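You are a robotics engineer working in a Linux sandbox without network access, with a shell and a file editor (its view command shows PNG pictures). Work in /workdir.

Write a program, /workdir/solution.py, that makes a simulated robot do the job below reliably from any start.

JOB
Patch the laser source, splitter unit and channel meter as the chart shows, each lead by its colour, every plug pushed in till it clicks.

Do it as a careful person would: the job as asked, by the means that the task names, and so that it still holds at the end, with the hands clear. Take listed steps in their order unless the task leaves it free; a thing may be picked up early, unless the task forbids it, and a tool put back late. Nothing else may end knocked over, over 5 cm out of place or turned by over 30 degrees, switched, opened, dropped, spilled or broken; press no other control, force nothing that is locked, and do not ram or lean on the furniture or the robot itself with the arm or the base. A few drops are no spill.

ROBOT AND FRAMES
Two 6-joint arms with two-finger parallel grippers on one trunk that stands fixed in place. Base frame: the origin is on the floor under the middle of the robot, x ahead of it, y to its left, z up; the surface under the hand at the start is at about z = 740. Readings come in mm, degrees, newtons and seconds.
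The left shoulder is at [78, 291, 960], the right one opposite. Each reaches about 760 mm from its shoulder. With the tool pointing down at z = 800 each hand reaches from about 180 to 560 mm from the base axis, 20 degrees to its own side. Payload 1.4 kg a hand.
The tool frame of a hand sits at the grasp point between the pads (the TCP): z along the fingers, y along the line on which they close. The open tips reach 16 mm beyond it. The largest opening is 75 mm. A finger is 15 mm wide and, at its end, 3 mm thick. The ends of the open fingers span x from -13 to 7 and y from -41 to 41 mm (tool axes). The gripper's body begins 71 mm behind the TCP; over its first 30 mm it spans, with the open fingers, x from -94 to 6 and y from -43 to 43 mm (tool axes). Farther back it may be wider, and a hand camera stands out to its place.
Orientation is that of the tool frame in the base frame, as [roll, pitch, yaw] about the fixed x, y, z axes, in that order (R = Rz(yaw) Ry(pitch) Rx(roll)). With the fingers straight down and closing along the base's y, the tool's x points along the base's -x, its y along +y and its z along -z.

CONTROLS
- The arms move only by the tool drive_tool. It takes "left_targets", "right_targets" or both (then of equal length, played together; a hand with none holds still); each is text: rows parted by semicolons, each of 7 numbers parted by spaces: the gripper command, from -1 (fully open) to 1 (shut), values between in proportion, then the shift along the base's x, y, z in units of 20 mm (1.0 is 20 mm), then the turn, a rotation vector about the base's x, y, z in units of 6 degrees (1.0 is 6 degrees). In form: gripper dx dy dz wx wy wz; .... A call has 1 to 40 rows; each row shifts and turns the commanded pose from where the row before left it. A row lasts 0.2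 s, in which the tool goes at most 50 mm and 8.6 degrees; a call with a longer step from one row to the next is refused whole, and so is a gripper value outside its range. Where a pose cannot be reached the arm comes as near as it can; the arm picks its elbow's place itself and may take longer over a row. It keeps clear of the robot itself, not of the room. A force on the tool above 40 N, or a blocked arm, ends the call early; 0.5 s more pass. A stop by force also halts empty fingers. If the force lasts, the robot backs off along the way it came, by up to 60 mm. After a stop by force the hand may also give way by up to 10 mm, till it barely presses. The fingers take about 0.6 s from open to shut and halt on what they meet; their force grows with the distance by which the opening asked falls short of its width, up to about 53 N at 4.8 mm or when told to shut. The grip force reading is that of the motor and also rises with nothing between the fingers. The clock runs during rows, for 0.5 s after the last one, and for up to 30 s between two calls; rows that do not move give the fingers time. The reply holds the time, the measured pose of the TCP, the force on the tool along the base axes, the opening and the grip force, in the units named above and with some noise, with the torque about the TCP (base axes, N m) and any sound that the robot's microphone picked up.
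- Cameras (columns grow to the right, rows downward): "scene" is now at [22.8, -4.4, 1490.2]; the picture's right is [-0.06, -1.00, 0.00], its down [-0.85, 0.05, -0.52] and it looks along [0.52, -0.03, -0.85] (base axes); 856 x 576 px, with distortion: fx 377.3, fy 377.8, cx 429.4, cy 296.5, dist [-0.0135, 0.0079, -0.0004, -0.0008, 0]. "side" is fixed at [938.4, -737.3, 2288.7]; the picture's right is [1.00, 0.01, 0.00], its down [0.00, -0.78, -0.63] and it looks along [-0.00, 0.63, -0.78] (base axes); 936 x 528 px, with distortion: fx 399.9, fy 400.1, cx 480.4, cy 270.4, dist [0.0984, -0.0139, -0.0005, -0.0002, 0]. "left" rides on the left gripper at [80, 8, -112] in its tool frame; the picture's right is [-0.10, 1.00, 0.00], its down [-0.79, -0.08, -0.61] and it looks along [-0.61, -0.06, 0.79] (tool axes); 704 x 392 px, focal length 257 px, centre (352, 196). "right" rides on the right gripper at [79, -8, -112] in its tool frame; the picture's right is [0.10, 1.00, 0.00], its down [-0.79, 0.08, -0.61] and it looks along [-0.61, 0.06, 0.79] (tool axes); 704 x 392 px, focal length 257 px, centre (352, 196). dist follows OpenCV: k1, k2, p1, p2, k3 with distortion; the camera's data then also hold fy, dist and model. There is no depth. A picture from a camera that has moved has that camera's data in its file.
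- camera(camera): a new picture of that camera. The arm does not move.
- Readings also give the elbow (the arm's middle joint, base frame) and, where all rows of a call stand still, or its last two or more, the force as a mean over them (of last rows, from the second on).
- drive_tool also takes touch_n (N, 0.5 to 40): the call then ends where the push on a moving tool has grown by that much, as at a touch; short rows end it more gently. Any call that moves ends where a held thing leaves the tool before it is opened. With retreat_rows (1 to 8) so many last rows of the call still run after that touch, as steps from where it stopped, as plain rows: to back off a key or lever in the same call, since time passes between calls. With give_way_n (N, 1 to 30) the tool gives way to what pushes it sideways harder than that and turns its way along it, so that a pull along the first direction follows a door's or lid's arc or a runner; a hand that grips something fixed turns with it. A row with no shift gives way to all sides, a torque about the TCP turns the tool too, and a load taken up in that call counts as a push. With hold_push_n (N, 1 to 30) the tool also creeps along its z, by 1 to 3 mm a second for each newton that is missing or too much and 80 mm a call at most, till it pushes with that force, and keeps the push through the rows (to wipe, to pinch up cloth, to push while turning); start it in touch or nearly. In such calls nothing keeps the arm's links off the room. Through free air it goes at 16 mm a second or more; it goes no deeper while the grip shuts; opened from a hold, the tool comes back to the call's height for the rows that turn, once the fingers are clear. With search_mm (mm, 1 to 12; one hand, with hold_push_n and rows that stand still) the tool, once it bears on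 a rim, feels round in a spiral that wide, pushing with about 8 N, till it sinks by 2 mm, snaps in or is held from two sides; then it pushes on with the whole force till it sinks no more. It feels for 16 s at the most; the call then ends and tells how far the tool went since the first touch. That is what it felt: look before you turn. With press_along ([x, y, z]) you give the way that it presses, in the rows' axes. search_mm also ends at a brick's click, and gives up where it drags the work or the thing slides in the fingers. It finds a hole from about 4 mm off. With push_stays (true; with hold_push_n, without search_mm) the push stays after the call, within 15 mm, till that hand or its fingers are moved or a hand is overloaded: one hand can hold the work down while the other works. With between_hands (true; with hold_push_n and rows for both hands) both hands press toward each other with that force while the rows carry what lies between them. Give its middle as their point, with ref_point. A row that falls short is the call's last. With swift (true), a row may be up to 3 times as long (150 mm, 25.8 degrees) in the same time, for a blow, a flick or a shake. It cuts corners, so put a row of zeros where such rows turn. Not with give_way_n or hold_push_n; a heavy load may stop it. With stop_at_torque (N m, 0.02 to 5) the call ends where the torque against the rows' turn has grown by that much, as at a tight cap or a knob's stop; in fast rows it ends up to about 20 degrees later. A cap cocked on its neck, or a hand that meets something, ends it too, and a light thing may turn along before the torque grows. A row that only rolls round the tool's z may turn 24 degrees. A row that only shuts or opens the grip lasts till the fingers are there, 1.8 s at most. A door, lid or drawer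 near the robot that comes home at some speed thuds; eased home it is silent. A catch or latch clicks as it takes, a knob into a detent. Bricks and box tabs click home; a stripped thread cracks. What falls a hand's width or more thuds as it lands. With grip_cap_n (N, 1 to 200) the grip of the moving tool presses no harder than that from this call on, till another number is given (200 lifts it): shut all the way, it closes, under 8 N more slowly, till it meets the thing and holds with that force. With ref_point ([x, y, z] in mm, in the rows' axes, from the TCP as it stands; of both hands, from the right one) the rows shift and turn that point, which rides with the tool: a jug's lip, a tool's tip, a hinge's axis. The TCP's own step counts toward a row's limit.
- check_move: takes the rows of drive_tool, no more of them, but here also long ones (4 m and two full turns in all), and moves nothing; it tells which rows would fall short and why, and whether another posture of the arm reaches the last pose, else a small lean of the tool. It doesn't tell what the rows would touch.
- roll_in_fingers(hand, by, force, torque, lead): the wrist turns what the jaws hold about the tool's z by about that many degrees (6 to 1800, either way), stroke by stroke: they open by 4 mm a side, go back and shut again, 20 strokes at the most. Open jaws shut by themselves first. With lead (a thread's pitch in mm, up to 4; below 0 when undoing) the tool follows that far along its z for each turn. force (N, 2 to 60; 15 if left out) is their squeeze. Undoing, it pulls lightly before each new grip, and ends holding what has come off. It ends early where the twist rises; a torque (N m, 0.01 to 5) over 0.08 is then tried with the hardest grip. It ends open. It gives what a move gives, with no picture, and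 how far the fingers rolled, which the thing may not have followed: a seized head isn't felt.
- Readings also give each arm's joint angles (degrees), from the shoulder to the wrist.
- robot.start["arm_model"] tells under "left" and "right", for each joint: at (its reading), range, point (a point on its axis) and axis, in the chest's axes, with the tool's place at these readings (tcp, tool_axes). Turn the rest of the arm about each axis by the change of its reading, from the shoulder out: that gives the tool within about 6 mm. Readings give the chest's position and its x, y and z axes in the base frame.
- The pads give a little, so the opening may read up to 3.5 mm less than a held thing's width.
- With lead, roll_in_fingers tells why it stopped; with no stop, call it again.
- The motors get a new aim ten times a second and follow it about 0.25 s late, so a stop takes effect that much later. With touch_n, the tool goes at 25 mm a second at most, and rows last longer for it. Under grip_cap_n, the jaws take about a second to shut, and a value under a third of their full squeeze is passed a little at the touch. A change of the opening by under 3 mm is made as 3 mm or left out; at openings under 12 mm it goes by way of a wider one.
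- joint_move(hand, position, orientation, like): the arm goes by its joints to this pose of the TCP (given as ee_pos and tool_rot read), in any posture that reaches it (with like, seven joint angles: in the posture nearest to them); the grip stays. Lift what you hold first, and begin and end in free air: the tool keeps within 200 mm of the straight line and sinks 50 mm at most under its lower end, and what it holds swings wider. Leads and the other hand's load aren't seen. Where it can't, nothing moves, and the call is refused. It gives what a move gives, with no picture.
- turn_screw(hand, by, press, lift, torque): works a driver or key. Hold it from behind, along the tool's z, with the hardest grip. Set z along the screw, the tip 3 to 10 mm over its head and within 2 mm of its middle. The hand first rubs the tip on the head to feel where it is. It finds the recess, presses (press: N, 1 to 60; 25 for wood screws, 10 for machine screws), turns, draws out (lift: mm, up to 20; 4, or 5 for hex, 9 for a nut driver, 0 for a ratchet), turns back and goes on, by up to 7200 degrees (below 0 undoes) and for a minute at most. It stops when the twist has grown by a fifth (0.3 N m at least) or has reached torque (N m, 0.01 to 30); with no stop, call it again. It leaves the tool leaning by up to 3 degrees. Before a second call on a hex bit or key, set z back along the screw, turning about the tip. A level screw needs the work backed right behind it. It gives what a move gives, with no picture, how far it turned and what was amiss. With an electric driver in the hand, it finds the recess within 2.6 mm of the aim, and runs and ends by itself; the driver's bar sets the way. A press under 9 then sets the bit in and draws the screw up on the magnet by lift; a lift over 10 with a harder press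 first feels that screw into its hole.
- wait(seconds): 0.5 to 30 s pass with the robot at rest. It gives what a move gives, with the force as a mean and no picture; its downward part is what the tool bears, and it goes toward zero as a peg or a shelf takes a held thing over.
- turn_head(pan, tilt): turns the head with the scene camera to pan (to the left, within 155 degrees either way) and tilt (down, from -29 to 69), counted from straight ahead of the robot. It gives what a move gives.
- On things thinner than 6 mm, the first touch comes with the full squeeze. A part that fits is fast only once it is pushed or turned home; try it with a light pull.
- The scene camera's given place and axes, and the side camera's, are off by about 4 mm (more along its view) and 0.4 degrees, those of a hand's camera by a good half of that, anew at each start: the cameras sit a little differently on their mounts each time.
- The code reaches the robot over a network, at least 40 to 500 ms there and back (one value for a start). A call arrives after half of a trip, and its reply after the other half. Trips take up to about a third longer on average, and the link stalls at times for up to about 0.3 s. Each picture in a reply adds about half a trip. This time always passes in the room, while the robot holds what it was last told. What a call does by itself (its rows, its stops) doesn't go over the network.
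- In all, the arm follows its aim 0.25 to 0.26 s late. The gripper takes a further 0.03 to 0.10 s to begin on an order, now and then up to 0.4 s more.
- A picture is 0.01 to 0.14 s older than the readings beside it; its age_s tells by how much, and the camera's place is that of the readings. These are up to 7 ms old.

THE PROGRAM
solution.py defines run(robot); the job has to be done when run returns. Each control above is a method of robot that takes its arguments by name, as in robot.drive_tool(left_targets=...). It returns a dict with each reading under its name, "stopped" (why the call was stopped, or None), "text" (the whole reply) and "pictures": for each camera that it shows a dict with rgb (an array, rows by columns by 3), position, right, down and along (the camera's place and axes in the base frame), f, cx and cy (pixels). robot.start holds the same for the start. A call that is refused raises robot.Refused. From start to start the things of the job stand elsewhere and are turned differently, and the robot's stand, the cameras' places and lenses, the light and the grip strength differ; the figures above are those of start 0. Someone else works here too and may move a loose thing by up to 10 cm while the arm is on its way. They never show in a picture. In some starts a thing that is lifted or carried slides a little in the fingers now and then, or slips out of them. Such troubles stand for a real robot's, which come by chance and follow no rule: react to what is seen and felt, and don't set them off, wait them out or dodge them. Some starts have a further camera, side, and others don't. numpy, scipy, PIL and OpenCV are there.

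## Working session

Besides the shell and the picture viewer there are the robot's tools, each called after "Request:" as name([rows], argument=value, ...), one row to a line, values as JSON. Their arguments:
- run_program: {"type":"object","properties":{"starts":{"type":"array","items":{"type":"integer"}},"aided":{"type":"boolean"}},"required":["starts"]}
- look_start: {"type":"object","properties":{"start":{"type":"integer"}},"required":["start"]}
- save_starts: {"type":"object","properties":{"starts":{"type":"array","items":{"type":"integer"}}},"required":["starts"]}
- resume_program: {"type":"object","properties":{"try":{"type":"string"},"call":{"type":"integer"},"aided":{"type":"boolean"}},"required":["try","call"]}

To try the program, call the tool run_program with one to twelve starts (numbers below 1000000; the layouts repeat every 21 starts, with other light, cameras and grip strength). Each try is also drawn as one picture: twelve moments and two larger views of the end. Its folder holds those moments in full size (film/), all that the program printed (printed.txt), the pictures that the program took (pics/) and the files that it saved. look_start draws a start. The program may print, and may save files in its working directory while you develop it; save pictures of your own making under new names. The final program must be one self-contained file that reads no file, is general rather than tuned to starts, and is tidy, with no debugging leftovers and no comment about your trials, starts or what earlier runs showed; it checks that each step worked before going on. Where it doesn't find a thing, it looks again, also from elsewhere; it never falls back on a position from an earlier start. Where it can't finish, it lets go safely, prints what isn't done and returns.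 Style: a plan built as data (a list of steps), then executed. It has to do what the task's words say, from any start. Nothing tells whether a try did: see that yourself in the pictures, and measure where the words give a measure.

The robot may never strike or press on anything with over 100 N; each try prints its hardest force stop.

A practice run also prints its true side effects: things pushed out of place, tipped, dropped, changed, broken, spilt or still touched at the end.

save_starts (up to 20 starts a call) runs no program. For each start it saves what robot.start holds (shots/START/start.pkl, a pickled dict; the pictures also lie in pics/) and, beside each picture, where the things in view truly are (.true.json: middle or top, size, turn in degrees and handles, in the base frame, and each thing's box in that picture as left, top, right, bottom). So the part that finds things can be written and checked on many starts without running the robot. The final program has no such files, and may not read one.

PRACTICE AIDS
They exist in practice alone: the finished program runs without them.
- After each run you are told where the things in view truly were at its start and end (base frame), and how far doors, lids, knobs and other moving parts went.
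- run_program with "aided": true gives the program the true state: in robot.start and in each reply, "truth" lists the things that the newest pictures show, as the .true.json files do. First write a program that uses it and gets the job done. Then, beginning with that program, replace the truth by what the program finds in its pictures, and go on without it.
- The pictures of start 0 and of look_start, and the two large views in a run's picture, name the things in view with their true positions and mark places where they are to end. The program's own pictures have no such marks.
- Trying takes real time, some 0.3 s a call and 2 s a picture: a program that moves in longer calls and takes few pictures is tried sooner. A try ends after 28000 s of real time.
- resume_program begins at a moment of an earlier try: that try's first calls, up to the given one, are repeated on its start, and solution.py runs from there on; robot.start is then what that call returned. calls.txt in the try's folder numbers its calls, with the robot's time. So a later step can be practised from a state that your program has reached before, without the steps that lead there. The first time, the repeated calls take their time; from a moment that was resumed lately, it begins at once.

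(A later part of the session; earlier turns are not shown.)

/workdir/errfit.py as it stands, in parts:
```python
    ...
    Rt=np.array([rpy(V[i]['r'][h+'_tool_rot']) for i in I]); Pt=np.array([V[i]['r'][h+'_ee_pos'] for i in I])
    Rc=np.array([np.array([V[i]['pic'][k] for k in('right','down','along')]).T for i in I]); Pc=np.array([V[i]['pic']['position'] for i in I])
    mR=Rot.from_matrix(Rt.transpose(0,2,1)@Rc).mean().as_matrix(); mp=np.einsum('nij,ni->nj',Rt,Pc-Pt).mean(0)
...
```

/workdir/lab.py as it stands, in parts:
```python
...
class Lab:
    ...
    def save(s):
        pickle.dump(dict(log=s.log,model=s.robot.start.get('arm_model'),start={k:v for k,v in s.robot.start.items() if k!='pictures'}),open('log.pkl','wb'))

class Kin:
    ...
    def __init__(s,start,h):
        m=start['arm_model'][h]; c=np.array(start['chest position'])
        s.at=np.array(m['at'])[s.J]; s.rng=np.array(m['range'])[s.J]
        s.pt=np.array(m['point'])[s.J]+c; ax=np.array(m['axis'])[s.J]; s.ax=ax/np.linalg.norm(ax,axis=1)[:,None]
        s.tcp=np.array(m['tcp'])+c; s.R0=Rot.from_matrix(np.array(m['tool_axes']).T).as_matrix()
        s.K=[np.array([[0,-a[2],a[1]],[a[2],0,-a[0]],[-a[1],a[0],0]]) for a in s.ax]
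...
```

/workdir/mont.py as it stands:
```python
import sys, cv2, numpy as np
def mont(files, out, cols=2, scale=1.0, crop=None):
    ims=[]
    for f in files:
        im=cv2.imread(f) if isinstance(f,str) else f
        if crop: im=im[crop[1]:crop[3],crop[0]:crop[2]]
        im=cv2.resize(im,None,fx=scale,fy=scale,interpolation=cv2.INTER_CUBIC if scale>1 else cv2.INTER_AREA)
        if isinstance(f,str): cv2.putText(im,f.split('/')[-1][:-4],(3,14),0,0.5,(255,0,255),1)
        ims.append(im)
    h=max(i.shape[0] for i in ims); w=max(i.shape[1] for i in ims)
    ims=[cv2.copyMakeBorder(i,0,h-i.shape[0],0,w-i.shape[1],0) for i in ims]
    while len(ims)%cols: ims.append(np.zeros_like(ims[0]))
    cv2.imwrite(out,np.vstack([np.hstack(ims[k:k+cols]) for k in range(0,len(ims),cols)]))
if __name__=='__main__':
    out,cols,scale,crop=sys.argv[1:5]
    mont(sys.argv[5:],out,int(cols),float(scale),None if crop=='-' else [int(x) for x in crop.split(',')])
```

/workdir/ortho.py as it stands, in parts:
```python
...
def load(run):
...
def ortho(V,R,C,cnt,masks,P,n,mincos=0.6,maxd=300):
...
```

```bash
cd /workdir
cat > meas.py <<'E'
from ortho import *
import warnings; warnings.simplefilter('ignore')
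for run in('005_start0','005_start1'):
    D,V,R,C,X,cnt,x,masks=load(run)
    y0={'005_start0':74.4,'005_start1':74.4}[run]
    y,z=np.meshgrid(np.arange(270,-230,-.25),np.arange(795,767,-.25))
    best=[]
    for dx in(12.5,13,13.5,14,14.5):
        im=ortho(V,R,C,cnt,masks,np.stack([np.full_like(y,x[3]-dx),y,z],-1),np.array([-1,0,0.]),0.6,330).mean(2)
        best.append(((np.gradient(im[35:80],axis=1)**2).mean(),dx,im))
    print([(round(float(b[0]),2),b[1]) for b in best]); im=max(best,key=lambda b:b[0])[2]
    t=np.zeros((56,60),np.float32)+1; t[9:47,8:52]=0; t=cv2.GaussianBlur(t,(0,0),2)
    m=cv2.matchTemplate(im,t,cv2.TM_CCOEFF_NORMED); pts=[]
    for k in range(10):
        _,v,_,(a,b)=cv2.minMaxLoc(m); sub=lambda l,c,r:0.5*(l-r)/(l-2*c+r)
        pts.append((270-(a+29.5+sub(*m[b,a-1:a+2]))/4,795-(b+27.5+sub(*m[b-1:b+2,a]))/4,v)); m[:,max(0,a-60):a+60]=0
    pts=np.array(sorted(pts)[::-1]); print(pts.T, np.diff(pts[:,0]))
    pa=np.mean([cv2.getRectSubPix(im,(81,81),((270-p[0])*4,(795-p[1])*4)) for p in pts[1:6]],0)
    print(pa[40,::2].round()); print(pa[::2,40].round())
    # edges on the front plane and top plane
    y,z=np.meshgrid(np.arange(290,-240,-.25),np.arange(825,735,-.25))
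    im=ortho(V,R,C,cnt,masks,np.stack([np.full_like(y,x[3]),y,z],-1),np.array([-1,0,0.]),0.6,330).mean(2)
    from scipy.signal import find_peaks
    g=np.abs(np.gradient(im[:,int((290-pts[4,0]+19)*4)-10:][:,:20].mean(1))); k=find_peaks(g,height=2)[0]; print('front z edges',825-k/4-pts[:,1].mean(),g[k])
    y,xx=np.meshgrid(np.arange(290,-240,-.5),np.arange(740,505,-.5))
    im=ortho(V,R,C,cnt,masks,np.stack([xx,y,np.full_like(y,x[4])],-1),np.array([0,0,1.]),0.2,600); cv2.imwrite('v/b.png',im[:,:,::-1].clip(0,255).astype(np.uint8))
E
python3 meas.py; python3 -c "
import pickle,cv2
from mont import *
ims=[pickle.load(open(f'shots/{i}/start.pkl','rb'))['pictures'][h]['rgb'][140:200,250:470,::-1].copy() for i in range(8) for h in('left','right')]
mont(ims,'v/a.png',4,2)"
```

```text
[ 0.08 -0.35  0.09] [518.71 818.03]
[(13.32, 12.5), (13.96, 13), (14.1, 13.5), (13.67, 14), (12.86, 14.5)]
[[ 234.1   150.38  112.46   74.54   36.63   -1.29  -70.95 -108.78 -146.58 -184.38]
 [ 781.59  781.49  781.48  781.47  781.51  781.51  781.56  781.55  781.62  781.61]
 [   0.96    0.96    0.96    0.96    0.96    0.96    0.96    0.95    0.96    0.96]] [-83.73 -37.92 -37.92 -37.91 -37.92 -69.66 -37.83 -37.8  -37.8 ]
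[ 75.  75.  76.  81.  91. 108. 121. 123. 112.  92.  68.  49.  38.  36.  35.  37.  37.  37.  38.  38.  38.  38.  37.  37.  37.  36.  35.  35.  39.  50.  71.  96. 116. 128. 128. 121. 106.  93.  86.
  82.  79.]
[180. 184. 187. 190. 188. 178. 160. 142. 130. 118. 106.  87.  67.  49.  40.  36.  36.  36.  37.  38.  38.  37.  37.  36.  35.  35.  39.  49.  66.  87. 106. 117. 122. 116. 101.  86.  75.  69.  68.
  69.  70.]
front z edges [ 39.71  37.96  36.46  32.21 -34.04] [ 2.31  9.24  2.28 11.79  5.  ]
[-0.02 -0.59  0.03] [518.7  816.93]
[(17.09, 12.5), (17.99, 13), (18.24, 13.5), (17.99, 14), (17.05, 14.5)]
[[ 232.79  149.3   111.51   73.67   35.79   -2.06  -71.74 -109.57 -147.37 -185.2 ]
 [ 780.55  780.47  780.45  780.44  780.45  780.46  780.47  780.47  780.48  780.49]
 [   0.97    0.97    0.97    0.97    0.97    0.97    0.97    0.97    0.97    0.97]] [-83.48 -37.8  -37.84 -37.88 -37.85 -69.68 -37.83 -37.8  -37.83]
[ 73.  73.  73.  76.  84. 104. 125. 130. 117.  91.  63.  44.  37.  36.  38.  39.  39.  39.  39.  39.  39.  39.  39.  39.  39.  38.  37.  36.  37.  46.  70.  99. 122. 132. 133. 121. 104.  91.  83.
  82.  82.]
[183. 185. 189. 195. 197. 187. 163. 141. 132. 125. 112.  89.  64.  45.  36.  35.  37.  39.  39.  39.  39.  39.  39.  38.  36.  35.  35.  43.  60.  85. 110. 127. 132. 122. 101.  81.  70.  67.  68.
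  69.  70.]
front z edges [ 39.78  38.03  36.53  32.03 -33.97] [ 2.02 11.09  2.15 15.26  5.56]
```

View /workdir/v/a.png

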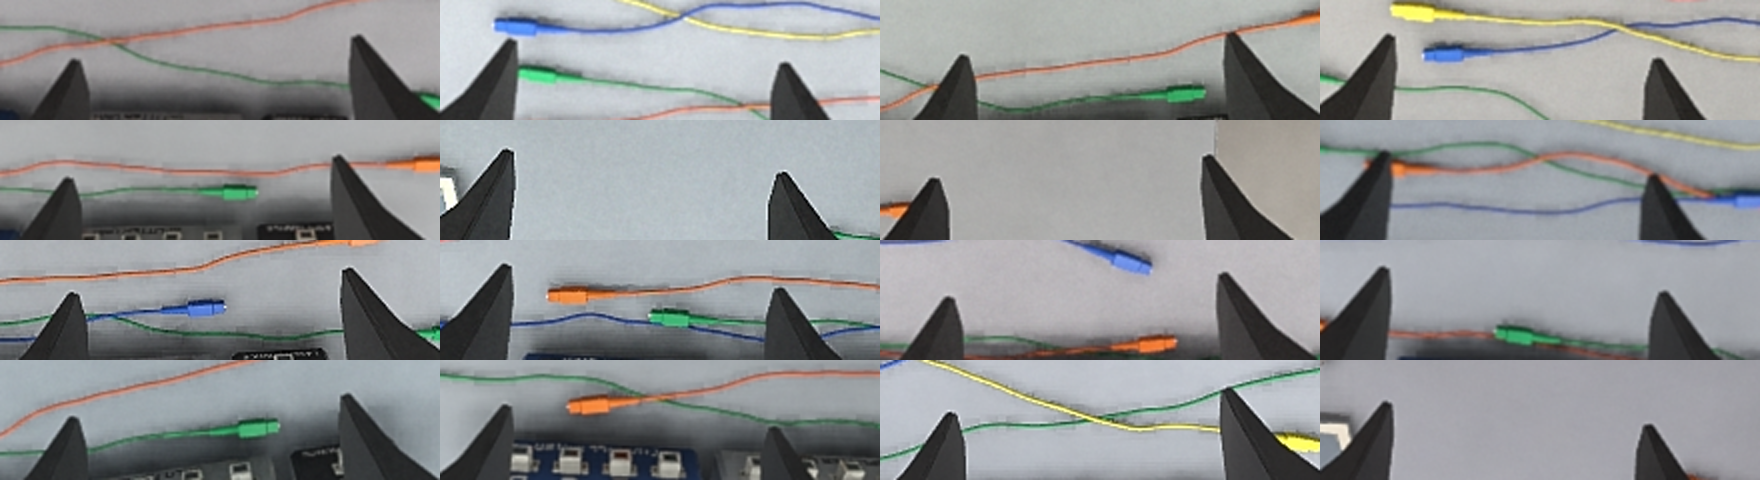

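View /workdir/v/b.png

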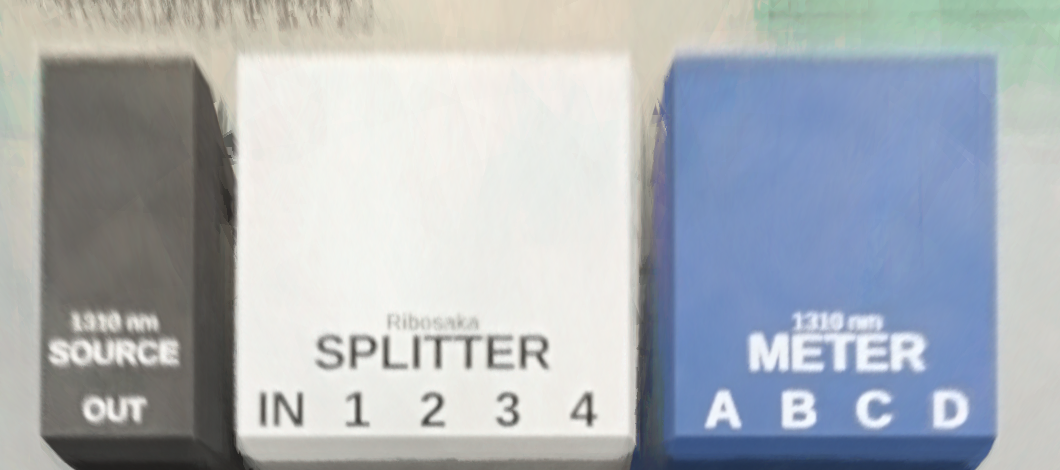

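```bash
cd /workdir; mkdir -p src; cat > src/a_geometry.py <<'E'
"""Patch the laser source, splitter unit and channel meter as the chart shows.

All work is done in the panel frame: its origin lies on the bench under the mouth of
splitter port 2, x points into the units, y to the left and z up (mm). The arms' readings
are off by millimetres and degrees, so each arm first learns its own errors from pictures
of the ports, and goes on learning from every later picture of them.
"""
import cv2
import numpy as np
from scipy.spatial.transform import Rotation

HANDS = ("left", "right")

# The units: the ports along their row, and where the faces lie.
PORTS = {"OUT": 160.0, "IN": 76.0, "1": 38.0, "2": 0.0, "3": -38.0, "4": -76.0,
         "A": -146.0, "B": -184.0, "C": -222.0, "D": -260.0}
PORT_Z = 40.0
MOUTH = (10.8, 9.4)
FRONT_X = 13.5
TOP_Z = 76.2
LABEL_Z = 60.5
EX, EY, EZ = np.eye(3)
# Straight edges: a point, the way along, the way across, and whether it gets brighter across.
EDGES = ([((FRONT_X, y, 72.2), EY, EZ, 1) for y in (57, 19, -19, -57, -165, -203, -241)]
         + [((FRONT_X, y, 5.9), EY, EZ, -1) for y in (76, 57, 19, -19, -57, -76)]
         + [((207.5, y, TOP_Z), EY, EX, 1) for y in (-140, -170, -200)])


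class Trouble(Exception):
    """A step did not work; the message says what was seen or felt."""


# ---------------------------------------------------------------- poses

def turn(axis, degrees):
    return Rotation.from_euler(axis, degrees, degrees=True).as_matrix()


def pose(position=(0, 0, 0), rotation=np.eye(3)):
    matrix = np.eye(4)
    matrix[:3, :3], matrix[:3, 3] = rotation, position
    return matrix


def poses(steps):
    """Poses from rows of a shift (mm) and a rotation vector (degrees)."""
    steps = np.asarray(steps, float)
    flat = steps.reshape(-1, 6)
    out = np.tile(np.eye(4), (len(flat), 1, 1))
    out[:, :3, :3] = Rotation.from_rotvec(flat[:, 3:], degrees=True).as_matrix()
    out[:, :3, 3] = flat[:, :3]
    return out.reshape(steps.shape[:-1] + (4, 4))


def gap(start, end):
    """The shift and the rotation vector from one pose to another, in the outer axes."""
    rotation = end[..., :3, :3] @ np.swapaxes(start[..., :3, :3], -1, -2)
    vector = Rotation.from_matrix(rotation.reshape(-1, 3, 3)).as_rotvec(degrees=True)
    shift = end[..., :3, 3] - start[..., :3, 3]
    return np.concatenate([shift, vector.reshape(shift.shape)], -1)


def moved(start, step):
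    """The pose after a shift and a turn about its own origin, in the outer axes."""
    out = poses(step)
    out[..., :3, 3] += start[:3, 3]
    out[..., :3, :3] = out[..., :3, :3] @ start[:3, :3]
    return out


def place(frame, points):
    return np.asarray(points, float) @ frame[:3, :3].T + frame[:3, 3]


def tool_axes(yaw, tilt):
    """Fingers down, then leant by tilt toward the heading yaw, with the camera behind them."""
    return turn("z", yaw) @ turn("y", -tilt) @ np.diag([-1.0, 1.0, -1.0])


def wrapped(degrees):
    return (degrees + 180.0) % 360.0 - 180.0


class Chain:
    """The joints of one arm as its readings have them."""
    JOINTS = [0, 1, 3, 4, 5, 6]

    def __init__(self, start, hand):
        model = start["arm_model"][hand]
        chest = pose(start["chest position"], np.transpose(start["chest axes"]))
        self.at = np.array(model["at"])[self.JOINTS]
        self.low, self.high = np.array(model["range"])[self.JOINTS].T
        self.points = place(chest, np.array(model["point"])[self.JOINTS])
        axes = np.array(model["axis"])[self.JOINTS] @ chest[:3, :3].T
        self.axes = axes / np.linalg.norm(axes, axis=1, keepdims=True)
        self.cross = np.array([np.cross(np.eye(3), axis) for axis in self.axes])
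        rotation = Rotation.from_matrix(np.transpose(model["tool_axes"])).as_matrix()
        self.tool = chest @ pose(model["tcp"], rotation)

    def forward(self, joints):
        angle = np.radians(joints - self.at)[..., None, None]
        rotation = np.eye(3) + np.sin(angle) * self.cross + (1 - np.cos(angle)) * (self.cross @ self.cross)
        links = np.zeros(rotation.shape[:-2] + (4, 4))
        links[..., :3, :3], links[..., 3, 3] = rotation, 1.0
        links[..., :3, 3] = self.points - (rotation @ self.points[..., None])[..., 0]
        out = self.tool
        for joint in range(5, -1, -1):
            out = links[..., joint, :, :] @ out
        return out

    def jacobian(self, joints):
        """How the tool shifts and turns for a degree of each joint (6 x 6)."""
        tools = self.forward(joints + np.vstack([np.zeros(6), 0.01 * np.eye(6)]))
        return gap(tools[0], tools[1:]).T / 0.01

    def inverse(self, target, guess):
        """The joints that bring the tool nearest to the target, and by how much it misses."""
        joints, weight = np.array(guess, float), np.array([1, 1, 1, 3, 3, 3.0])
        for _ in range(40):
            miss = gap(self.forward(joints), target) * weight
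            if np.abs(miss).max() < 0.01:
                break
            slope = self.jacobian(joints) * weight[:, None]
            step = np.linalg.solve(slope.T @ slope + 0.02 * np.eye(6), slope.T @ miss)
            joints = np.clip(joints + step / max(1.0, np.abs(step).max() / 25), self.low, self.high)
        return joints, np.abs(miss).max()


# ---------------------------------------------------------------- pictures

class View:
    """A hand camera's picture with the camera's pose in the panel frame."""

    def __init__(self, picture, camera):
        self.rgb = np.asarray(picture["rgb"], np.float32)
        self.grey = cv2.cvtColor(self.rgb, cv2.COLOR_RGB2GRAY)
        self.focal = picture["f"]
        self.centre = np.array([picture["cx"], picture["cy"]]) - 0.5
        self.camera = camera

    def project(self, points, camera=None):
        camera = self.camera if camera is None else camera
        local = (np.asarray(points, float) - camera[..., None, :3, 3]) @ camera[..., :3, :3]
        return local[..., :2] / np.maximum(local[..., 2:], 1.0) * self.focal + self.centre

    def pixel(self, point):
        return self.project([point])[0]

    def rays(self, pixels):
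        flat = (np.asarray(pixels, float) - self.centre) / self.focal
        return np.concatenate([flat, np.ones_like(flat[..., :1])], -1) @ self.camera[:3, :3].T

    def at_height(self, pixels, height):
        rays = self.rays(pixels)
        return self.camera[:3, 3] + rays * (height - self.camera[2, 3]) / np.minimum(rays[..., 2:], -1e-3)

    def holds(self, pixels, margin=2):
        size = np.array(self.grey.shape[::-1])
        return np.all((pixels >= margin) & (pixels <= size - 1 - margin), axis=-1)

    def sample(self, image, pixels):
        pixels = pixels.astype(np.float32)
        return cv2.remap(image, pixels[..., 0], pixels[..., 1], cv2.INTER_CUBIC)

    def flatten(self, image, middle, right, down, size, step):
        """A flat piece of the world as seen straight on, and the pixels that it came from."""
        columns, rows = ((np.arange(n) - (n - 1) / 2) * step for n in size)
        points = np.asarray(middle, float) + columns[None, :, None] * right + rows[:, None, None] * down
        pixels = self.project(points)
        return self.sample(image, pixels), pixels


def picture_pose(picture):
    axes = np.transpose([picture[name] for name in ("right", "down", "along")])
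    return pose(picture["position"], Rotation.from_matrix(axes).as_matrix())


def vertex(before, peak, after):
    """Where the top of a parabola through three neighbouring values lies."""
    return 0.5 * (before - after) / min(before - 2 * peak + after, -1e-9)


def port_point(name):
    return np.array([0.0, PORTS[name], PORT_Z])
E
cat > src/b_panel.py <<'E'


# ---------------------------------------------------------------- the panel in a picture

PATCH_STEP = 0.5


def mouth_template(step, blur):
    """A port's face seen straight on: a dark mouth in a pale rim."""
    profiles = []
    for half, rim in zip(np.array(MOUTH) / 2, (1.8, 1.8)):
        count = int(round((half + rim) / step))
        along = np.abs(np.arange(-count, count + 1) * step)
        profiles.append(1 / (1 + np.exp(1.7 * (along - half) / blur)))
    return (1 - np.outer(profiles[1], profiles[0])).astype(np.float32)


def match_patch(view, middle, template, radius, least):
    """The pixel at which a patch of an upright face is found near where it should be."""
    margin = 2 * int(radius / PATCH_STEP)
    size = (template.shape[1] + margin, template.shape[0] + margin)
    patch, pixels = view.flatten(view.grey, middle, -EY, -EZ, size, PATCH_STEP)
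    scores = cv2.matchTemplate(patch, template, cv2.TM_CCOEFF_NORMED)
    _, best, _, (column, row) = cv2.minMaxLoc(scores)
    if best < least or not (0 < column < margin and 0 < row < margin):
        return None
    window = np.s_[row:row + template.shape[0], column:column + template.shape[1]]
    if not view.holds(pixels[window]).all() or patch[window].std() < 5:
        return None
    right = column + vertex(*scores[row, column - 1:column + 2]) - margin / 2
    down = row + vertex(*scores[row - 1:row + 2, column]) - margin / 2
    return view.pixel(middle - PATCH_STEP * (right * EY + down * EZ))


def match_edge(view, middle, along, across, sign):
    """A sighting of a straight edge within two pixels of where it should be."""
    middle = np.array(middle)
    here, ahead, beside = view.project([middle, middle + along, middle + across])
    way = (ahead - here) / np.linalg.norm(ahead - here)
    normal = np.array([-way[1], way[0]])
    normal *= np.sign(normal @ (beside - here))
    offsets = np.arange(-4, 4.1, 0.5)
    pixels = here + offsets[None, :, None] * normal + np.arange(-5, 6)[:, None, None] * way
    if not view.holds(pixels).all():
        return None
    slopes = sign * np.gradient(view.sample(view.grey, pixels), axis=1)
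    slope = slopes.mean(0)
    peak = 3 + int(np.argmax(slope[3:-3]))
    if peak in (3, len(slope) - 4) or slope[peak] < 2.5 or slopes[:, peak].min() < 0.3 * slope[peak]:
        return None
    offset = offsets[peak] + 0.5 * vertex(*slope[peak - 1:peak + 2])
    return [*middle, *normal, normal @ here + offset, 0.6]


def point_sightings(point, pixel, spread=0.25):
    """Sightings are rows: a point, a direction in the picture, how far along it the point shows, the spread."""
    return [[*point, 1, 0, pixel[0], spread], [*point, 0, 1, pixel[1], spread]]


def sighting_misses(view, sightings, camera):
    pixels = view.project(sightings[:, :3], camera)
    return ((pixels * sightings[:, 3:5]).sum(-1) - sightings[:, 5]) / sightings[:, 6]


def fit_camera(view, sightings, expected, covariance):
    """Set the view's camera to suit the sightings and what was expected; give those that agree."""
    sightings, information = np.array(sightings), np.linalg.inv(covariance)
    trials = np.vstack([np.zeros(6), 0.01 * np.eye(6)])
    for scale in (60, 30, 15, 8, 4, 3, 2, 2, 2):
        misses = sighting_misses(view, sightings, moved(view.camera, trials))
        slope = (misses[1:] - misses[0]) / 0.01
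        weighted = slope / (1 + (misses[0] / scale) ** 2)
        step = np.linalg.solve(weighted @ slope.T + information,
                               -weighted @ misses[0] - information @ gap(expected, view.camera))
        view.camera = moved(view.camera, step)
    return sightings[np.abs(sighting_misses(view, sightings, view.camera)) < 3.5]


def find_port_row(view):
    """Sightings of the row of ports, wherever it lies in the picture, by its pattern of gaps."""
    best = {}
    for depth in (0.0, -60.0, 60.0, -120.0, 120.0):
        face, pixels = view.flatten(view.grey, (depth, 0, PORT_Z), -EY, -EZ, (1300, 300), 1.0)
        template = mouth_template(1.0, 1.2)
        scores = cv2.matchTemplate(face, template, cv2.TM_CCOEFF_NORMED)
        rows, columns = np.nonzero((scores > 0.6) & (scores == cv2.dilate(scores, np.ones((9, 9)))))
        order = np.argsort(-scores[rows, columns])[:80]
        spots = np.column_stack([columns, rows])[order] + np.array(template.shape[::-1]) // 2
        for first, second in np.ndindex(len(spots), len(spots)):
            step = spots[second] - spots[first]
            if 28 < step[0] < 50 and abs(step[1]) < 0.25 * step[0]:
                for index in (1, 2, 3, 4, 6, 7, 8):
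                    row = grow_port_row(spots, {index: first, index + 1: second})
                    if len(row) > len(best):
                        best = {port: pixels[spots[spot][1], spots[spot][0]] for port, spot in row.items()}
    if len(best) < 8:
        return None
    names = list(PORTS)
    return [row for port, pixel in best.items() for row in point_sightings(port_point(names[port]), pixel, 0.7)]


def grow_port_row(spots, row):
    """From two neighbouring ports outward, take each spot that lies where the next port belongs."""
    along = np.array(list(PORTS.values()))
    seed = min(row)
    for port in sorted(set(range(len(along))) - set(row), key=lambda other: abs(other - seed - 0.5)):
        near = sorted(row, key=lambda other: abs(other - port))[:3]
        first, last = near[0], near[-1]
        scale = (spots[row[first]] - spots[row[last]]) / (along[first] - along[last])
        reach = along[port] - along[first]
        distances = np.linalg.norm(spots - spots[row[first]] - scale * reach, axis=1)
        if distances.min() < 1.5 + 0.05 * abs(reach):
            row[port] = int(np.argmin(distances))
    return row


class Panel:
    """The marks by which a camera is placed: free mouths, edges, and the labels as first seen."""
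    LABEL_SIZE = (48, 40)

    def __init__(self):
        self.filled = set()
        self.label_patches = {name: [] for name in PORTS}
        self.labels = {}

    @staticmethod
    def label_point(name):
        return np.array([FRONT_X, PORTS[name], LABEL_Z])

    @staticmethod
    def faces(view, point, least):
        way = point - view.camera[:3, 3]
        return way[0] > least * np.linalg.norm(way)

    def patch_sightings(self, view, radius):
        found = []
        for name in PORTS:
            point = port_point(name)
            blur = 0.2 + 0.8 * np.linalg.norm(point - view.camera[:3, 3]) / view.focal
            marks = [] if name in self.filled else [(point, mouth_template(PATCH_STEP, blur), 0.8)]
            if name in self.labels:
                marks.append((self.label_point(name), self.labels[name], 0.85))
            for middle, template, least in marks:
                pixel = match_patch(view, middle, template, radius, least) if self.faces(view, middle, 0.4) else None
                if pixel is not None:
                    found += point_sightings(middle, pixel)
        return found

    def locate(self, view, covariance):
        """Move the view's camera to where the marks show it to be; give the sightings that agree."""
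        expected = view.camera
        lever = np.linalg.norm(port_point("2") - expected[:3, 3])
        spread = np.sqrt(np.trace(covariance[:3, :3]) + np.radians(lever) ** 2 * np.trace(covariance[3:, 3:]))
        sightings = self.patch_sightings(view, np.clip(2.5 * spread, 4, 16))
        if len(sightings) >= 6:
            fit_camera(view, sightings, expected, covariance)
            sightings = self.patch_sightings(view, 2.5)
        if len(sightings) >= 6:
            fit_camera(view, sightings, expected, covariance)
            edges = [match_edge(view, *edge) for edge in EDGES]
            kept = fit_camera(view, sightings + [edge for edge in edges if edge], expected, covariance)
            if np.sum(kept[:, 6] < 0.5) >= max(6, 0.7 * len(sightings)):
                return kept
        view.camera = expected
        return None

    def collect_labels(self, view, clear_rows):
        """Keep the labels that this well-placed view shows from the front, above the fingers."""
        for name in PORTS:
            middle = self.label_point(name)
            patch, pixels = view.flatten(view.grey, middle, -EY, -EZ, self.LABEL_SIZE, PATCH_STEP)
            if self.faces(view, middle, 0.6) and view.holds(pixels).all() and pixels[..., 1].max() < clear_rows:
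                distance = np.linalg.norm(middle - view.camera[:3, 3])
                self.label_patches[name].append((distance, (patch - patch.mean()) / (patch.std() + 1)))

    def settle_labels(self):
        for name, patches in self.label_patches.items():
            nearest = sorted(patches, key=lambda entry: entry[0])[:3]
            if nearest:
                self.labels[name] = np.median([patch for _, patch in nearest], axis=0).astype(np.float32)


# ---------------------------------------------------------------- an arm's errors

class Calibration:
    """Where an arm's hand truly is in the panel frame, for given readings of its joints.

    The unknowns are the shoulder's pose (6), the joints' offsets (6), their sag under the
    arm's weight (6) and the seat of the camera on the hand (6).
    """
    SPREAD = np.array([100, 200, 8, 0.7, 0.7, 8] + [1.5, 1.5, 1.5, 3, 3, 3] + [0.001, 0.03, 0.05, 0.1, 0.1, 0.1]
                      + [2.5, 2.5, 2.5, 0.3, 0.3, 0.3])
    SCATTER = np.diag([0.5, 0.5, 0.5, 0.15, 0.15, 0.15]) ** 2

    def __init__(self, chain, mount, panel_guess):
        self.chain, self.mount = chain, mount
        self.to_shoulder = pose(-chain.points[0])
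        self.shoulder = pose(chain.points[0] - panel_guess)
        self.errors = np.zeros(len(self.SPREAD))
        self.covariance = np.diag(self.SPREAD ** 2)
        self.views = []
        self.finger_sightings = None

    def tool(self, joints, errors=None):
        errors = self.errors if errors is None else errors
        lever = self.chain.jacobian(joints)[2]
        true_joints = joints + errors[..., 6:12] + errors[..., 12:18] * lever
        return self.shoulder @ poses(errors[..., :6]) @ self.to_shoulder @ self.chain.forward(true_joints)

    def seat(self, errors=None):
        """The camera's pose in the tool frame."""
        return self.mount @ poses((self.errors if errors is None else errors)[..., 18:])

    def trials(self):
        return self.errors + np.vstack([np.zeros(len(self.SPREAD)), 0.001 * np.eye(len(self.SPREAD))])

    def camera(self, joints):
        """The camera's pose, and how that moves with each unknown."""
        trials = self.trials()
        cameras = self.tool(joints, trials) @ self.seat(trials)
        return cameras[0], gap(cameras[0], cameras[1:]).T / 0.001

    def expect(self, joints):
        camera, slope = self.camera(joints)
        return camera, slope @ self.covariance @ slope.T + self.SCATTER

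    def joints_for(self, tool, guess):
        """The readings at which the tool truly has this pose, and by how much it falls short."""
        joints = np.array(guess, float)
        for _ in range(6):
            wanted = self.chain.forward(joints) @ np.linalg.inv(self.tool(joints)) @ tool
            joints, miss = self.chain.inverse(wanted, joints)
            if miss > 60 or np.abs(gap(self.tool(joints), tool)).max() < 0.03:
                break
        return joints, np.abs(gap(self.tool(joints), tool) * [1, 1, 1, 3, 3, 3]).max()

    def learn(self, joints, view, sightings, rounds=2):
        self.views.append((joints, view.without_pixels(), sightings))
        self.refit(rounds)

    def refit(self, rounds):
        nudges = np.vstack([np.zeros(6), 0.01 * np.eye(6)])
        for _ in range(rounds):
            information = np.diag(self.SPREAD ** -2.0)
            pull = -information @ self.errors
            for joints, view, sightings in self.views:
                camera, slope = self.camera(joints)
                misses = sighting_misses(view, sightings, moved(camera, nudges))
                rates = (misses[1:] - misses[0]) / 0.01
                loosen = np.linalg.inv(np.eye(6) + rates @ rates.T @ self.SCATTER)
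                information += slope.T @ loosen @ rates @ rates.T @ slope
                pull -= slope.T @ loosen @ rates @ misses[0]
            if self.finger_sightings:
                misses = sighting_misses(*self.finger_sightings, self.seat(self.trials()))
                rates = (misses[1:] - misses[0]) / 0.001
                information += rates @ rates.T
                pull -= rates @ misses[0]
            self.covariance = np.linalg.inv(information)
            self.errors = self.errors + self.covariance @ pull
E
python3 - <<'E'
s=open('/workdir/src/a_geometry.py').read()
s=s.replace('''    def project(self, points, camera=None):''','''    def without_pixels(self):
        bare = copy.copy(self)
        bare.rgb = bare.grey = None
        return bare

    def project(self, points, camera=None):''').replace("import cv2\n","import copy\n\nimport cv2\n")
open('/workdir/src/a_geometry.py','w').write(s)
E
cat > build.sh <<'E'
cd /workdir; cat src/*.py > core.py
E
sh build.sh; cat > t_cal.py <<'E'
import sys,time
import ortho
from core import *
np.set_printoptions(precision=2,suppress=True,linewidth=200)
for run,org in(('005_start0',(505.3,74.54,781.5)),('005_start1',(505.3,73.67,780.45))):
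    D,V,R,C,X,cnt,x,masks=ortho.load(run); C=(C-org)*1.003+[0,0,40]
    panel=Panel()
    for h in HANDS:
        ch=Chain(D['start'],h); I=[i for i,l in enumerate(V) if l['cam']==h]; cal=None; out=[]; E=[]
        I=sorted(I,key=lambda i:abs(wrapped(V[i]['r'][h+'_tool_rot'][2]-180))+abs(V[i]['r'][h+'_tool_rot'][1]-38))
        t0=time.time()
        for n,i in enumerate(I):
            r=V[i]['r']; T=pose(r[h+'_ee_pos'],turn('xyz',r[h+'_tool_rot'])); q=ch.inverse(T,np.array(r[h+'_joint angles'])[ch.JOINTS])[0]
            if cal is None: cal=Calibration(ch,np.linalg.inv(T)@picture_pose(V[i]['pic']),np.array([480,0,740.]))
            cam,cov=cal.expect(q); v=View(V[i]['pic'],cam); true=pose(C[i],R[i])
            if not cal.views:
                s=find_port_row(v)
                if s is None: print('no row'); continue
                s=fit_camera(v,s,cam,cov); cal.learn(q,v,s,4); cam,cov=cal.expect(q); v.camera=cam; cal.views=[]
            s=panel.locate(v,cov)
            at=pose((0,0,140)); e0=gap(true@at,cam@at); e1=gap(true@at,v.camera@at)
            if n<9 or s is None: print(n,cnt[i],None if s is None else (int((s[:,6]<.5).sum()//2),int((s[:,6]>.5).sum())),e0,e1)
            if s is not None:
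                if n<10: cal.learn(q,v,s); panel.collect_labels(v,150)
                elif cnt[i]>80: out.append(np.r_[e0,e1])
                for ed in EDGES:
                    v.camera=true; m=match_edge(v,*ed); E.append(np.nan if m is None else sighting_misses(v,np.array([m]),true)[0]*0.6)
        out=np.array(out); print(h,'mean',out.mean(0),'\n sd',out.std(0),time.time()-t0); print(cal.errors); E=np.array(E).reshape(-1,len(EDGES)); print('edge',np.nanmedian(E,0),(~np.isnan(E)).sum(0))
        panel.settle_labels()
E
python3 t_cal.py 2>&1 | grep -v Warn
```

```text
  out=np.array(out); print(h,'mean',out.mean(0),'\n sd',out.std(0),time.time()-t0); print(cal.errors); E=np.array(E).reshape(-1,len(EDGES)); print('edge',np.nanmedian(E,0),(~np.isnan(E)).sum(0))
[ 0.08 -0.35  0.09] [518.71 818.03]
0 254 (10, 5) [ 3.51 -0.18  2.28  0.06  2.64  0.03] [ 2.93 -0.    2.5  -0.02  2.59 -0.07]
1 326 (10, 7) [ 1.93 -1.48 -1.08 -0.04  1.58 -0.51] [ 0.93  0.49  0.22 -0.05  0.24 -0.11]
2 177 (10, 9) [-2.93 -1.08  1.    0.03  0.22 -0.03] [-0.29 -0.05  0.48  0.04  0.14  0.1 ]
3 197 (7, 7) [-0.58  0.48  0.08  0.09  0.32  0.12] [0.4  0.05 0.29 0.   0.13 0.  ]
4 330 (10, 6) [ 1.19  1.05  0.49 -0.25 -0.05 -0.08] [ 0.76 -0.03 -0.08 -0.02  0.14 -0.02]
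5 192 (5, 4) [-0.14  0.52 -0.41  0.09  0.3   0.07] [ 0.24  0.07 -0.17 -0.03  0.06 -0.01]
6 208 (9, 7) [ 0.36  0.53 -0.49 -0.06  0.04 -0.06] [ 0.35  0.23 -0.2  -0.01 -0.02 -0.07]
7 189 (7, 5) [ 0.66 -0.34 -0.47 -0.02  0.05 -0.02] [ 0.3  -0.12 -0.32  0.01 -0.05 -0.02]
8 183 (8, 8) [ 0.07  0.68  0.12 -0.16 -0.04  0.04] [ 0.42  0.27 -0.27 -0.07  0.03 -0.05]
16 44 None [-0.17  0.33  0.57 -0.21  0.33 -0.11] [-0.17  0.33  0.57 -0.21  0.33 -0.11]
left mean [ 0.6  -0.24  0.27 -0.15  0.08 -0.07  0.48  0.18 -0.01 -0.06  0.1  -0.07] 
 sd [0.51 0.71 0.52 0.12 0.06 0.09 0.26 0.12 0.26 0.04 0.07 0.03] 0.7028214931488037
[-43.77 -72.21   1.15   0.12  -0.53   0.52  -0.02   0.04   0.17  -4.4   -1.43   4.74   0.    -0.03  -0.02  -0.02  -0.04  -0.01  -3.34  -1.48   2.72   0.11  -0.15  -0.04]
edge [-0.09 -0.1  -0.09 -0.09 -0.01  0.01  0.02   nan   nan   nan   nan  2.2    nan -0.1  -0.14 -0.17] [25 26 22 23 30 23 16  0  0  0  0  1  0 16 20 18]
0 192 (13, 8) [ 0.39  0.3   0.42 -0.11  0.68 -0.2 ] [-1.71  0.05 -1.15 -0.03 -1.9  -0.12]
1 115 (8, 3) [-3.26 -1.29 -0.72  0.62 -1.79 -0.09] [-1.25  0.35 -4.74  0.   -1.62 -0.12]
2 202 (11, 5) [-4.08  0.51  1.58  0.63 -1.87  0.28] [-0.95  0.18 -2.97  0.03 -1.38 -0.03]
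3 172 (12, 7) [-1.55  0.92 -3.68  0.1  -1.52 -0.13] [-1.84  0.43 -3.69 -0.03 -1.5  -0.1 ]
4 235 (11, 5) [-2.01  0.28 -3.6  -0.14 -1.67 -0.03] [-2.35  0.39 -3.08 -0.06 -1.79 -0.13]
5 258 (14, 6) [-2.57  0.21 -2.78 -0.06 -1.86 -0.08] [-2.98  0.25 -2.61 -0.05 -1.88 -0.11]
6 226 (11, 4) [-2.31  0.3  -4.41 -0.13 -1.86 -0.1 ] [-2.28  0.25 -4.23 -0.03 -1.96 -0.11]
7 242 (12, 3) [-1.74 -0.06 -3.33 -0.18 -1.9  -0.12] [-1.76  0.22 -2.71 -0.03 -1.94 -0.09]
8 268 (15, 9) [-3.16 -0.23 -1.92 -0.16 -2.05 -0.08] [-3.67  0.3  -2.07 -0.05 -2.16 -0.1 ]
right mean [-2.57  0.7  -4.49  0.06 -2.15 -0.06 -1.7   0.24 -4.48 -0.02 -2.24 -0.08] 
 sd [1.11 0.98 1.07 0.18 0.15 0.1  0.94 0.14 1.01 0.05 0.13 0.07] 0.9398341178894043
[-35.8  -76.12 -15.99  -0.59  -2.68  -0.36  -0.01   0.04   0.54  -1.42  -1.59  -0.62   0.    -0.02  -0.02   0.    -0.03  -0.    -0.96  -2.01   0.25  -0.31   0.09   0.1 ]
edge [-0.06 -0.07 -0.06 -0.07 -0.06 -0.08 -0.09  2.21 -1.34 -1.64  2.16  2.16  2.18 -0.09 -0.1  -0.12] [22 19 18 22 20 15 14  3  3  2  1  3  2 17 18 14]
[-0.02 -0.59  0.03] [518.7  816.93]
0 121 (9, 5) [ 0.61  0.43  0.56  0.05  0.18 -0.07] [-0.27  0.25  0.35  0.03  0.1   0.06]
1 206 (10, 6) [-1.21 -0.57  2.39 -0.63  0.17 -0.04] [ 0.11 -0.21  0.15  0.02  0.14 -0.  ]
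2 234 (10, 6) [ 0.45 -0.77  0.39  0.04  0.29  0.1 ] [ 0.1  -0.13  0.74  0.07  0.29  0.09]
3 157 (7, 9) [0.43 1.16 0.86 0.19 0.27 0.13] [-0.1   0.15  0.47  0.03  0.1   0.02]
4 145 (9, 5) [-0.52 -1.21  0.43 -0.07  0.21 -0.03] [-0.06  0.1   0.18  0.05  0.07  0.08]
5 139 (5, 5) [-1.58  0.86  0.4   0.14  0.19  0.07] [-0.52  0.09  0.28  0.03  0.07  0.05]
6 167 (8, 5) [-0.44  0.15  0.04  0.03  0.11  0.1 ] [-0.48  0.06  0.24  0.05  0.05  0.06]
7 191 (7, 4) [-0.21 -0.08 -0.13 -0.01  0.13  0.09] [-0.08 -0.25  0.13  0.01  0.07  0.02]
8 144 (8, 13) [-0.25  0.47  0.21  0.07 -0.05  0.08] [-0.17  0.24  0.31  0.01  0.    0.03]
26 31 None [-0.7   0.42  1.04 -0.19 -0.21  0.09] [-0.7   0.42  1.04 -0.19 -0.21  0.09]
left mean [-0.43 -0.41  0.12 -0.09  0.04 -0.02 -0.01  0.05  0.12 -0.01  0.03 -0.  ] 
 sd [0.6  0.83 0.23 0.12 0.12 0.05 0.23 0.14 0.25 0.05 0.1  0.05] 0.694084644317627
[-24.76 -75.55  -1.95   0.12  -0.89  -0.15   0.01   0.51   0.18   0.1    0.03   0.06   0.    -0.02  -0.03  -0.02  -0.05  -0.01  -1.78   0.44  -3.6   -0.07   0.     0.07]
edge [-0.1  -0.07 -0.07 -0.09 -0.05 -0.05 -0.03  1.84  1.79  2.07  1.66  1.64  1.95 -0.35 -0.21 -0.27] [24 24 21 18 31 25 23 10  8  3  1  6  9 13 14 15]
0 207 (9, 7) [-1.01  0.1  -0.84 -0.05 -1.38 -0.15] [-0.66 -0.12 -0.46  0.   -0.77 -0.06]
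1 105 (6, 4) [-1.97 -2.47  0.38  0.36 -0.63  0.06] [-0.74 -0.21 -1.2   0.04 -0.41 -0.  ]
2 134 (8, 5) [-2.83 -0.54 -0.63  0.27 -0.71  0.13] [-1.21 -0.08 -1.15  0.07 -0.65  0.12]
3 124 (10, 8) [-1.32  0.27 -1.21  0.1  -0.77  0.14] [-0.81 -0.06 -0.78  0.02 -0.38  0.03]
4 226 (8, 4) [-0.95 -0.54 -1.78 -0.04 -0.33  0.09] [-0.41 -0.27 -0.44  0.03 -0.28  0.03]
5 193 (10, 9) [-0.02 -0.34 -0.44 -0.05 -0.22 -0.06] [-0.28 -0.15 -0.24  0.02 -0.18 -0.02]
6 233 (8, 2) [-0.74 -0.29 -0.87 -0.02 -0.07  0.04] [-0.24 -0.17 -0.46  0.02 -0.21  0.01]
7 250 (8, 5) [-0.37 -0.28 -0.35 -0.03 -0.22  0.11] [-0.29 -0.12 -0.3   0.02 -0.28  0.02]
8 281 (10, 9) [-0.16 -0.51 -0.21 -0.03 -0.33  0.  ] [-0.11 -0.11 -0.06  0.02 -0.13  0.  ]
right mean [-0.26 -0.1  -0.19  0.12 -0.08  0.   -0.04 -0.2  -0.14  0.04 -0.1   0.04] 
 sd [0.52 0.51 0.36 0.21 0.15 0.07 0.29 0.18 0.28 0.04 0.11 0.05] 0.6675829887390137
[-18.04 -75.31  -5.38  -0.35  -0.3   -0.66  -0.02   0.01   0.13   2.08  -2.08  -1.48   0.    -0.01  -0.01  -0.01  -0.07   0.     0.05   1.07  -3.79  -0.33   0.01  -0.01]
edge [-0.06 -0.06 -0.06 -0.08 -0.07 -0.09 -0.08  2.06  2.05  2.08  2.02  1.96  2.12 -0.28 -0.19 -0.16] [17 18 15 18 19 15 15 13  4  3  3  4  7 15 11 13]
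```

```bash
cd /workdir; sed -i 's/((FRONT_X, y, 5.9), EY, EZ, -1)/((FRONT_X, y, 6.0), EY, EZ, 1)/; s/(FRONT_X, y, 72.2)/(FRONT_X, y, 72.25)/; s/(207.5, y, TOP_Z)/(208.3, y, TOP_Z)/' src/a_geometry.py; sh build.sh; python3 t_cal.py 2>&1 | grep -v Warn | grep -v '^[2-7] '
```

```text
[ 0.08 -0.35  0.09] [518.71 818.03]
0 254 (10, 10) [ 3.51 -0.18  2.28  0.06  2.64  0.03] [-0.51 -0.   -0.46 -0.01 -0.42 -0.07]
1 326 (10, 13) [ 1.23  2.12 -1.78  0.29 -0.92  0.15] [-0.47  0.48 -1.37 -0.05 -0.56 -0.1 ]
8 183 (8, 14) [-0.02  0.7  -0.02 -0.16 -0.13  0.04] [ 0.27  0.27 -0.33 -0.07 -0.04 -0.05]
16 44 None [-0.25  0.33  0.3  -0.21  0.25 -0.11] [-0.25  0.33  0.3  -0.21  0.25 -0.11]
left mean [ 0.49 -0.22  0.11 -0.14  0.   -0.07  0.38  0.18 -0.13 -0.06  0.02 -0.07] 
 sd [0.48 0.69 0.52 0.12 0.06 0.09 0.26 0.12 0.28 0.04 0.08 0.03] 0.7698795795440674
[-43.96 -72.09   0.63   0.11  -0.61   0.51  -0.02   0.09   0.16  -4.41  -1.41   4.75   0.    -0.03  -0.02  -0.02  -0.04  -0.01  -3.4   -1.48   2.67   0.11  -0.16  -0.05]
edge [-0.04 -0.06 -0.04 -0.05  0.02  0.04  0.05  0.08  0.11  0.14  0.12  0.07  0.07  0.04  0.    0.01] [25 26 22 23 30 23 15 29 31 32 31 29 30 16 20 18]
0 192 (13, 12) [ 0.39  0.3   0.42 -0.11  0.68 -0.2 ] [-1.11  0.01 -0.65 -0.02 -1.11 -0.08]
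1 115 (8, 7) [-2.26 -1.59 -0.04  0.41 -0.76 -0.05] [-0.65  0.38 -1.52  0.   -0.53 -0.12]
8 268 (15, 15) [-0.29 -0.35  0.06 -0.1  -0.3  -0.05] [-0.31  0.36 -0.1  -0.06 -0.17 -0.09]
right mean [-0.62  0.45 -0.13  0.07 -0.08 -0.04 -0.    0.21 -0.28 -0.02 -0.16 -0.05] 
 sd [0.52 0.55 0.31 0.17 0.12 0.1  0.32 0.17 0.31 0.03 0.14 0.07] 0.9321932792663574
[-30.37 -76.55  -1.57  -0.33  -0.92  -0.37  -0.01   0.44   0.41  -1.3   -1.65  -0.65   0.    -0.02  -0.02   0.03  -0.04   0.    -0.43  -1.26  -1.04  -0.25   0.06   0.06]
edge [-0.   -0.03 -0.01 -0.03  0.   -0.04 -0.04  0.21  0.16  0.11  0.14  0.11  0.05  0.05  0.04  0.05] [22 19 18 22 20 15 14 31 31 31 24 24 26 17 18 14]
[-0.02 -0.59  0.03] [518.7  816.93]
0 121 (9, 11) [ 0.61  0.43  0.56  0.05  0.18 -0.07] [-0.06  0.25  0.8   0.03  0.26  0.06]
1 206 (10, 12) [-0.85 -0.19  3.07 -0.55  0.29 -0.03] [-0.01 -0.21  0.04  0.02  0.03 -0.  ]
8 144 (8, 15) [-0.24  0.45  0.23  0.05 -0.01  0.09] [-0.18  0.26  0.35  0.01  0.05  0.05]
26 31 None [-0.74  0.55  1.17 -0.16 -0.02  0.1 ] [-0.74  0.55  1.17 -0.16 -0.02  0.1 ]
left mean [-0.41 -0.35  0.21 -0.05  0.12 -0.    0.03  0.04  0.27 -0.01  0.1   0.01] 
 sd [0.61 0.76 0.22 0.1  0.09 0.05 0.24 0.16 0.18 0.05 0.07 0.05] 0.7024905681610107
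[-24.55 -75.5   -1.29   0.11  -0.91  -0.18   0.01   0.65   0.17   0.11   0.1    0.12   0.    -0.02  -0.02  -0.02  -0.05  -0.01  -1.68   0.45  -3.76  -0.03  -0.06   0.02]
edge [-0.05 -0.03 -0.03 -0.04 -0.01 -0.02  0.   -0.05 -0.07 -0.07 -0.08 -0.07 -0.1  -0.15 -0.12 -0.08] [24 24 21 18 30 25 23 26 30 31 31 28 29 13 13 15]
0 207 (9, 12) [-1.01  0.1  -0.84 -0.05 -1.38 -0.15] [-0.58 -0.11 -0.38 -0.01 -0.63 -0.05]
1 105 (6, 6) [-1.74 -2.54  0.51  0.29 -0.39  0.07] [-0.65 -0.21 -0.73  0.04 -0.24  0.  ]
8 281 (10, 15) [ 0.02 -0.48 -0.06 -0.03 -0.2   0.01] [-0.02 -0.1   0.03  0.01 -0.06  0.  ]
right mean [-0.17 -0.15  0.06  0.1   0.05  0.01  0.03 -0.19  0.05  0.03  0.01  0.04] 
 sd [0.46 0.44 0.35 0.18 0.15 0.07 0.32 0.16 0.28 0.03 0.11 0.05] 0.6888365745544434
[-17.45 -75.6   -4.54  -0.33  -0.26  -0.62  -0.02   0.08   0.12   2.1   -2.06  -1.43   0.    -0.01  -0.01  -0.01  -0.06   0.     0.13   1.13  -3.87  -0.28   0.03   0.  ]
edge [-0.01 -0.01 -0.02 -0.03 -0.03 -0.03 -0.01 -0.01  0.06 -0.   -0.    0.04  0.03 -0.14 -0.06 -0.01] [17 18 15 18 19 15 15 28 31 31 26 25 24 15 12 12]
```

```bash
cd /workdir; cat > t_fing.py <<'E'
import pickle
from core import *
np.set_printoptions(precision=2,suppress=True,linewidth=200)
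def fingertip(view, light, point):
    column,row=np.round(view.pixel(point)).astype(int)
    window=light[row-12:row+20,column-14:column+15]
    dark,pale=np.percentile(window[-6:],20),np.median(window[:4])
    cover=np.clip((0.85*pale+0.15*dark-window)/(0.7*(pale-dark)),0,1)
    n,lab=cv2.connectedComponents((cover>0.5).astype(np.uint8)); k=np.argmax(np.bincount(lab[-3:].ravel())[1:])+1
    cover*=cv2.dilate((lab==k).astype(np.uint8),np.ones((3,3)))
    area=np.cumsum(cover.sum(1)); top=np.interp(10,area,np.arange(len(area))+0.5)
    share=np.clip(top-np.arange(len(area))+0.5+1,0,1)[:,None]*cover
    return np.array([column-14+share.sum(0)@np.arange(29)/share.sum(),row-12+top])
for h in HANDS:
    out=[]
    for i in range(21):
        s=pickle.load(open(f'shots/{i}/start.pkl','rb')); T=pose(s[h+'_ee_pos'],turn('xyz',s[h+'_tool_rot']))
        M=np.linalg.inv(T)@picture_pose(s['pictures'][h]); v=View(s['pictures'][h],M); r=[]
        for sg in(-1,1):
            P=np.array([-2,sg*39,15.]); r+=list(fingertip(v,v.rgb.max(2),P)-v.pixel(P))
        out.append(np.r_[r,M[:3,3]])
    out=np.array(out); print(h,np.median(out,0),out.std(0)); print(out[:8])
E
python3 t_fing.py
```

```text
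left [  -2.93   -9.49    2.77  -10.78   79.3     7.49 -112.17] [3.85 1.86 3.48 1.8  0.63 0.64 0.22]
[[   1.32   -7.35   10.4    -8.72   79.22    8.35 -112.02]
 [   3.18   -8.9     5.06   -9.49   79.22    7.06 -112.17]
 [  -3.48   -7.91   -1.04   -7.98   79.02    7.33 -111.89]
 [  -8.63   -7.42   -3.7    -7.92   78.89    8.7  -112.37]
 [  -2.47  -11.02    4.49  -11.03   80.03    7.12 -112.  ]
 [  -2.6    -7.31    2.67   -8.61   78.74    7.6  -112.17]
 [  -1.95   -8.21    2.69   -8.56   79.42    7.08 -112.13]
 [  -2.67   -9.49    3.13  -10.97   78.91    7.2  -112.26]]
right [  -1.22  -10.05    4.49   -8.98   79.42   -7.79 -111.82] [1.89 2.13 2.57 1.99 0.34 0.35 0.13]
[[   0.37   -6.97    4.94   -6.25   79.14   -8.1  -111.69]
 [  -0.39  -10.05    1.94   -8.98   80.14   -7.72 -111.78]
 [  -1.23  -11.3     4.41  -11.21   79.69   -8.03 -111.67]
 [  -2.47  -10.63   -0.79   -9.88   79.23   -8.02 -111.64]
 [  -3.32  -11.89    3.22  -11.53   79.44   -7.82 -111.82]
 [  -4.09  -11.24    5.17  -10.98   79.73   -8.23 -112.13]
 [  -1.22   -3.74    4.1    -4.88   79.5    -7.67 -111.75]
 [  -1.17   -5.76   -2.18   -5.63   79.69   -7.64 -111.87]]
```

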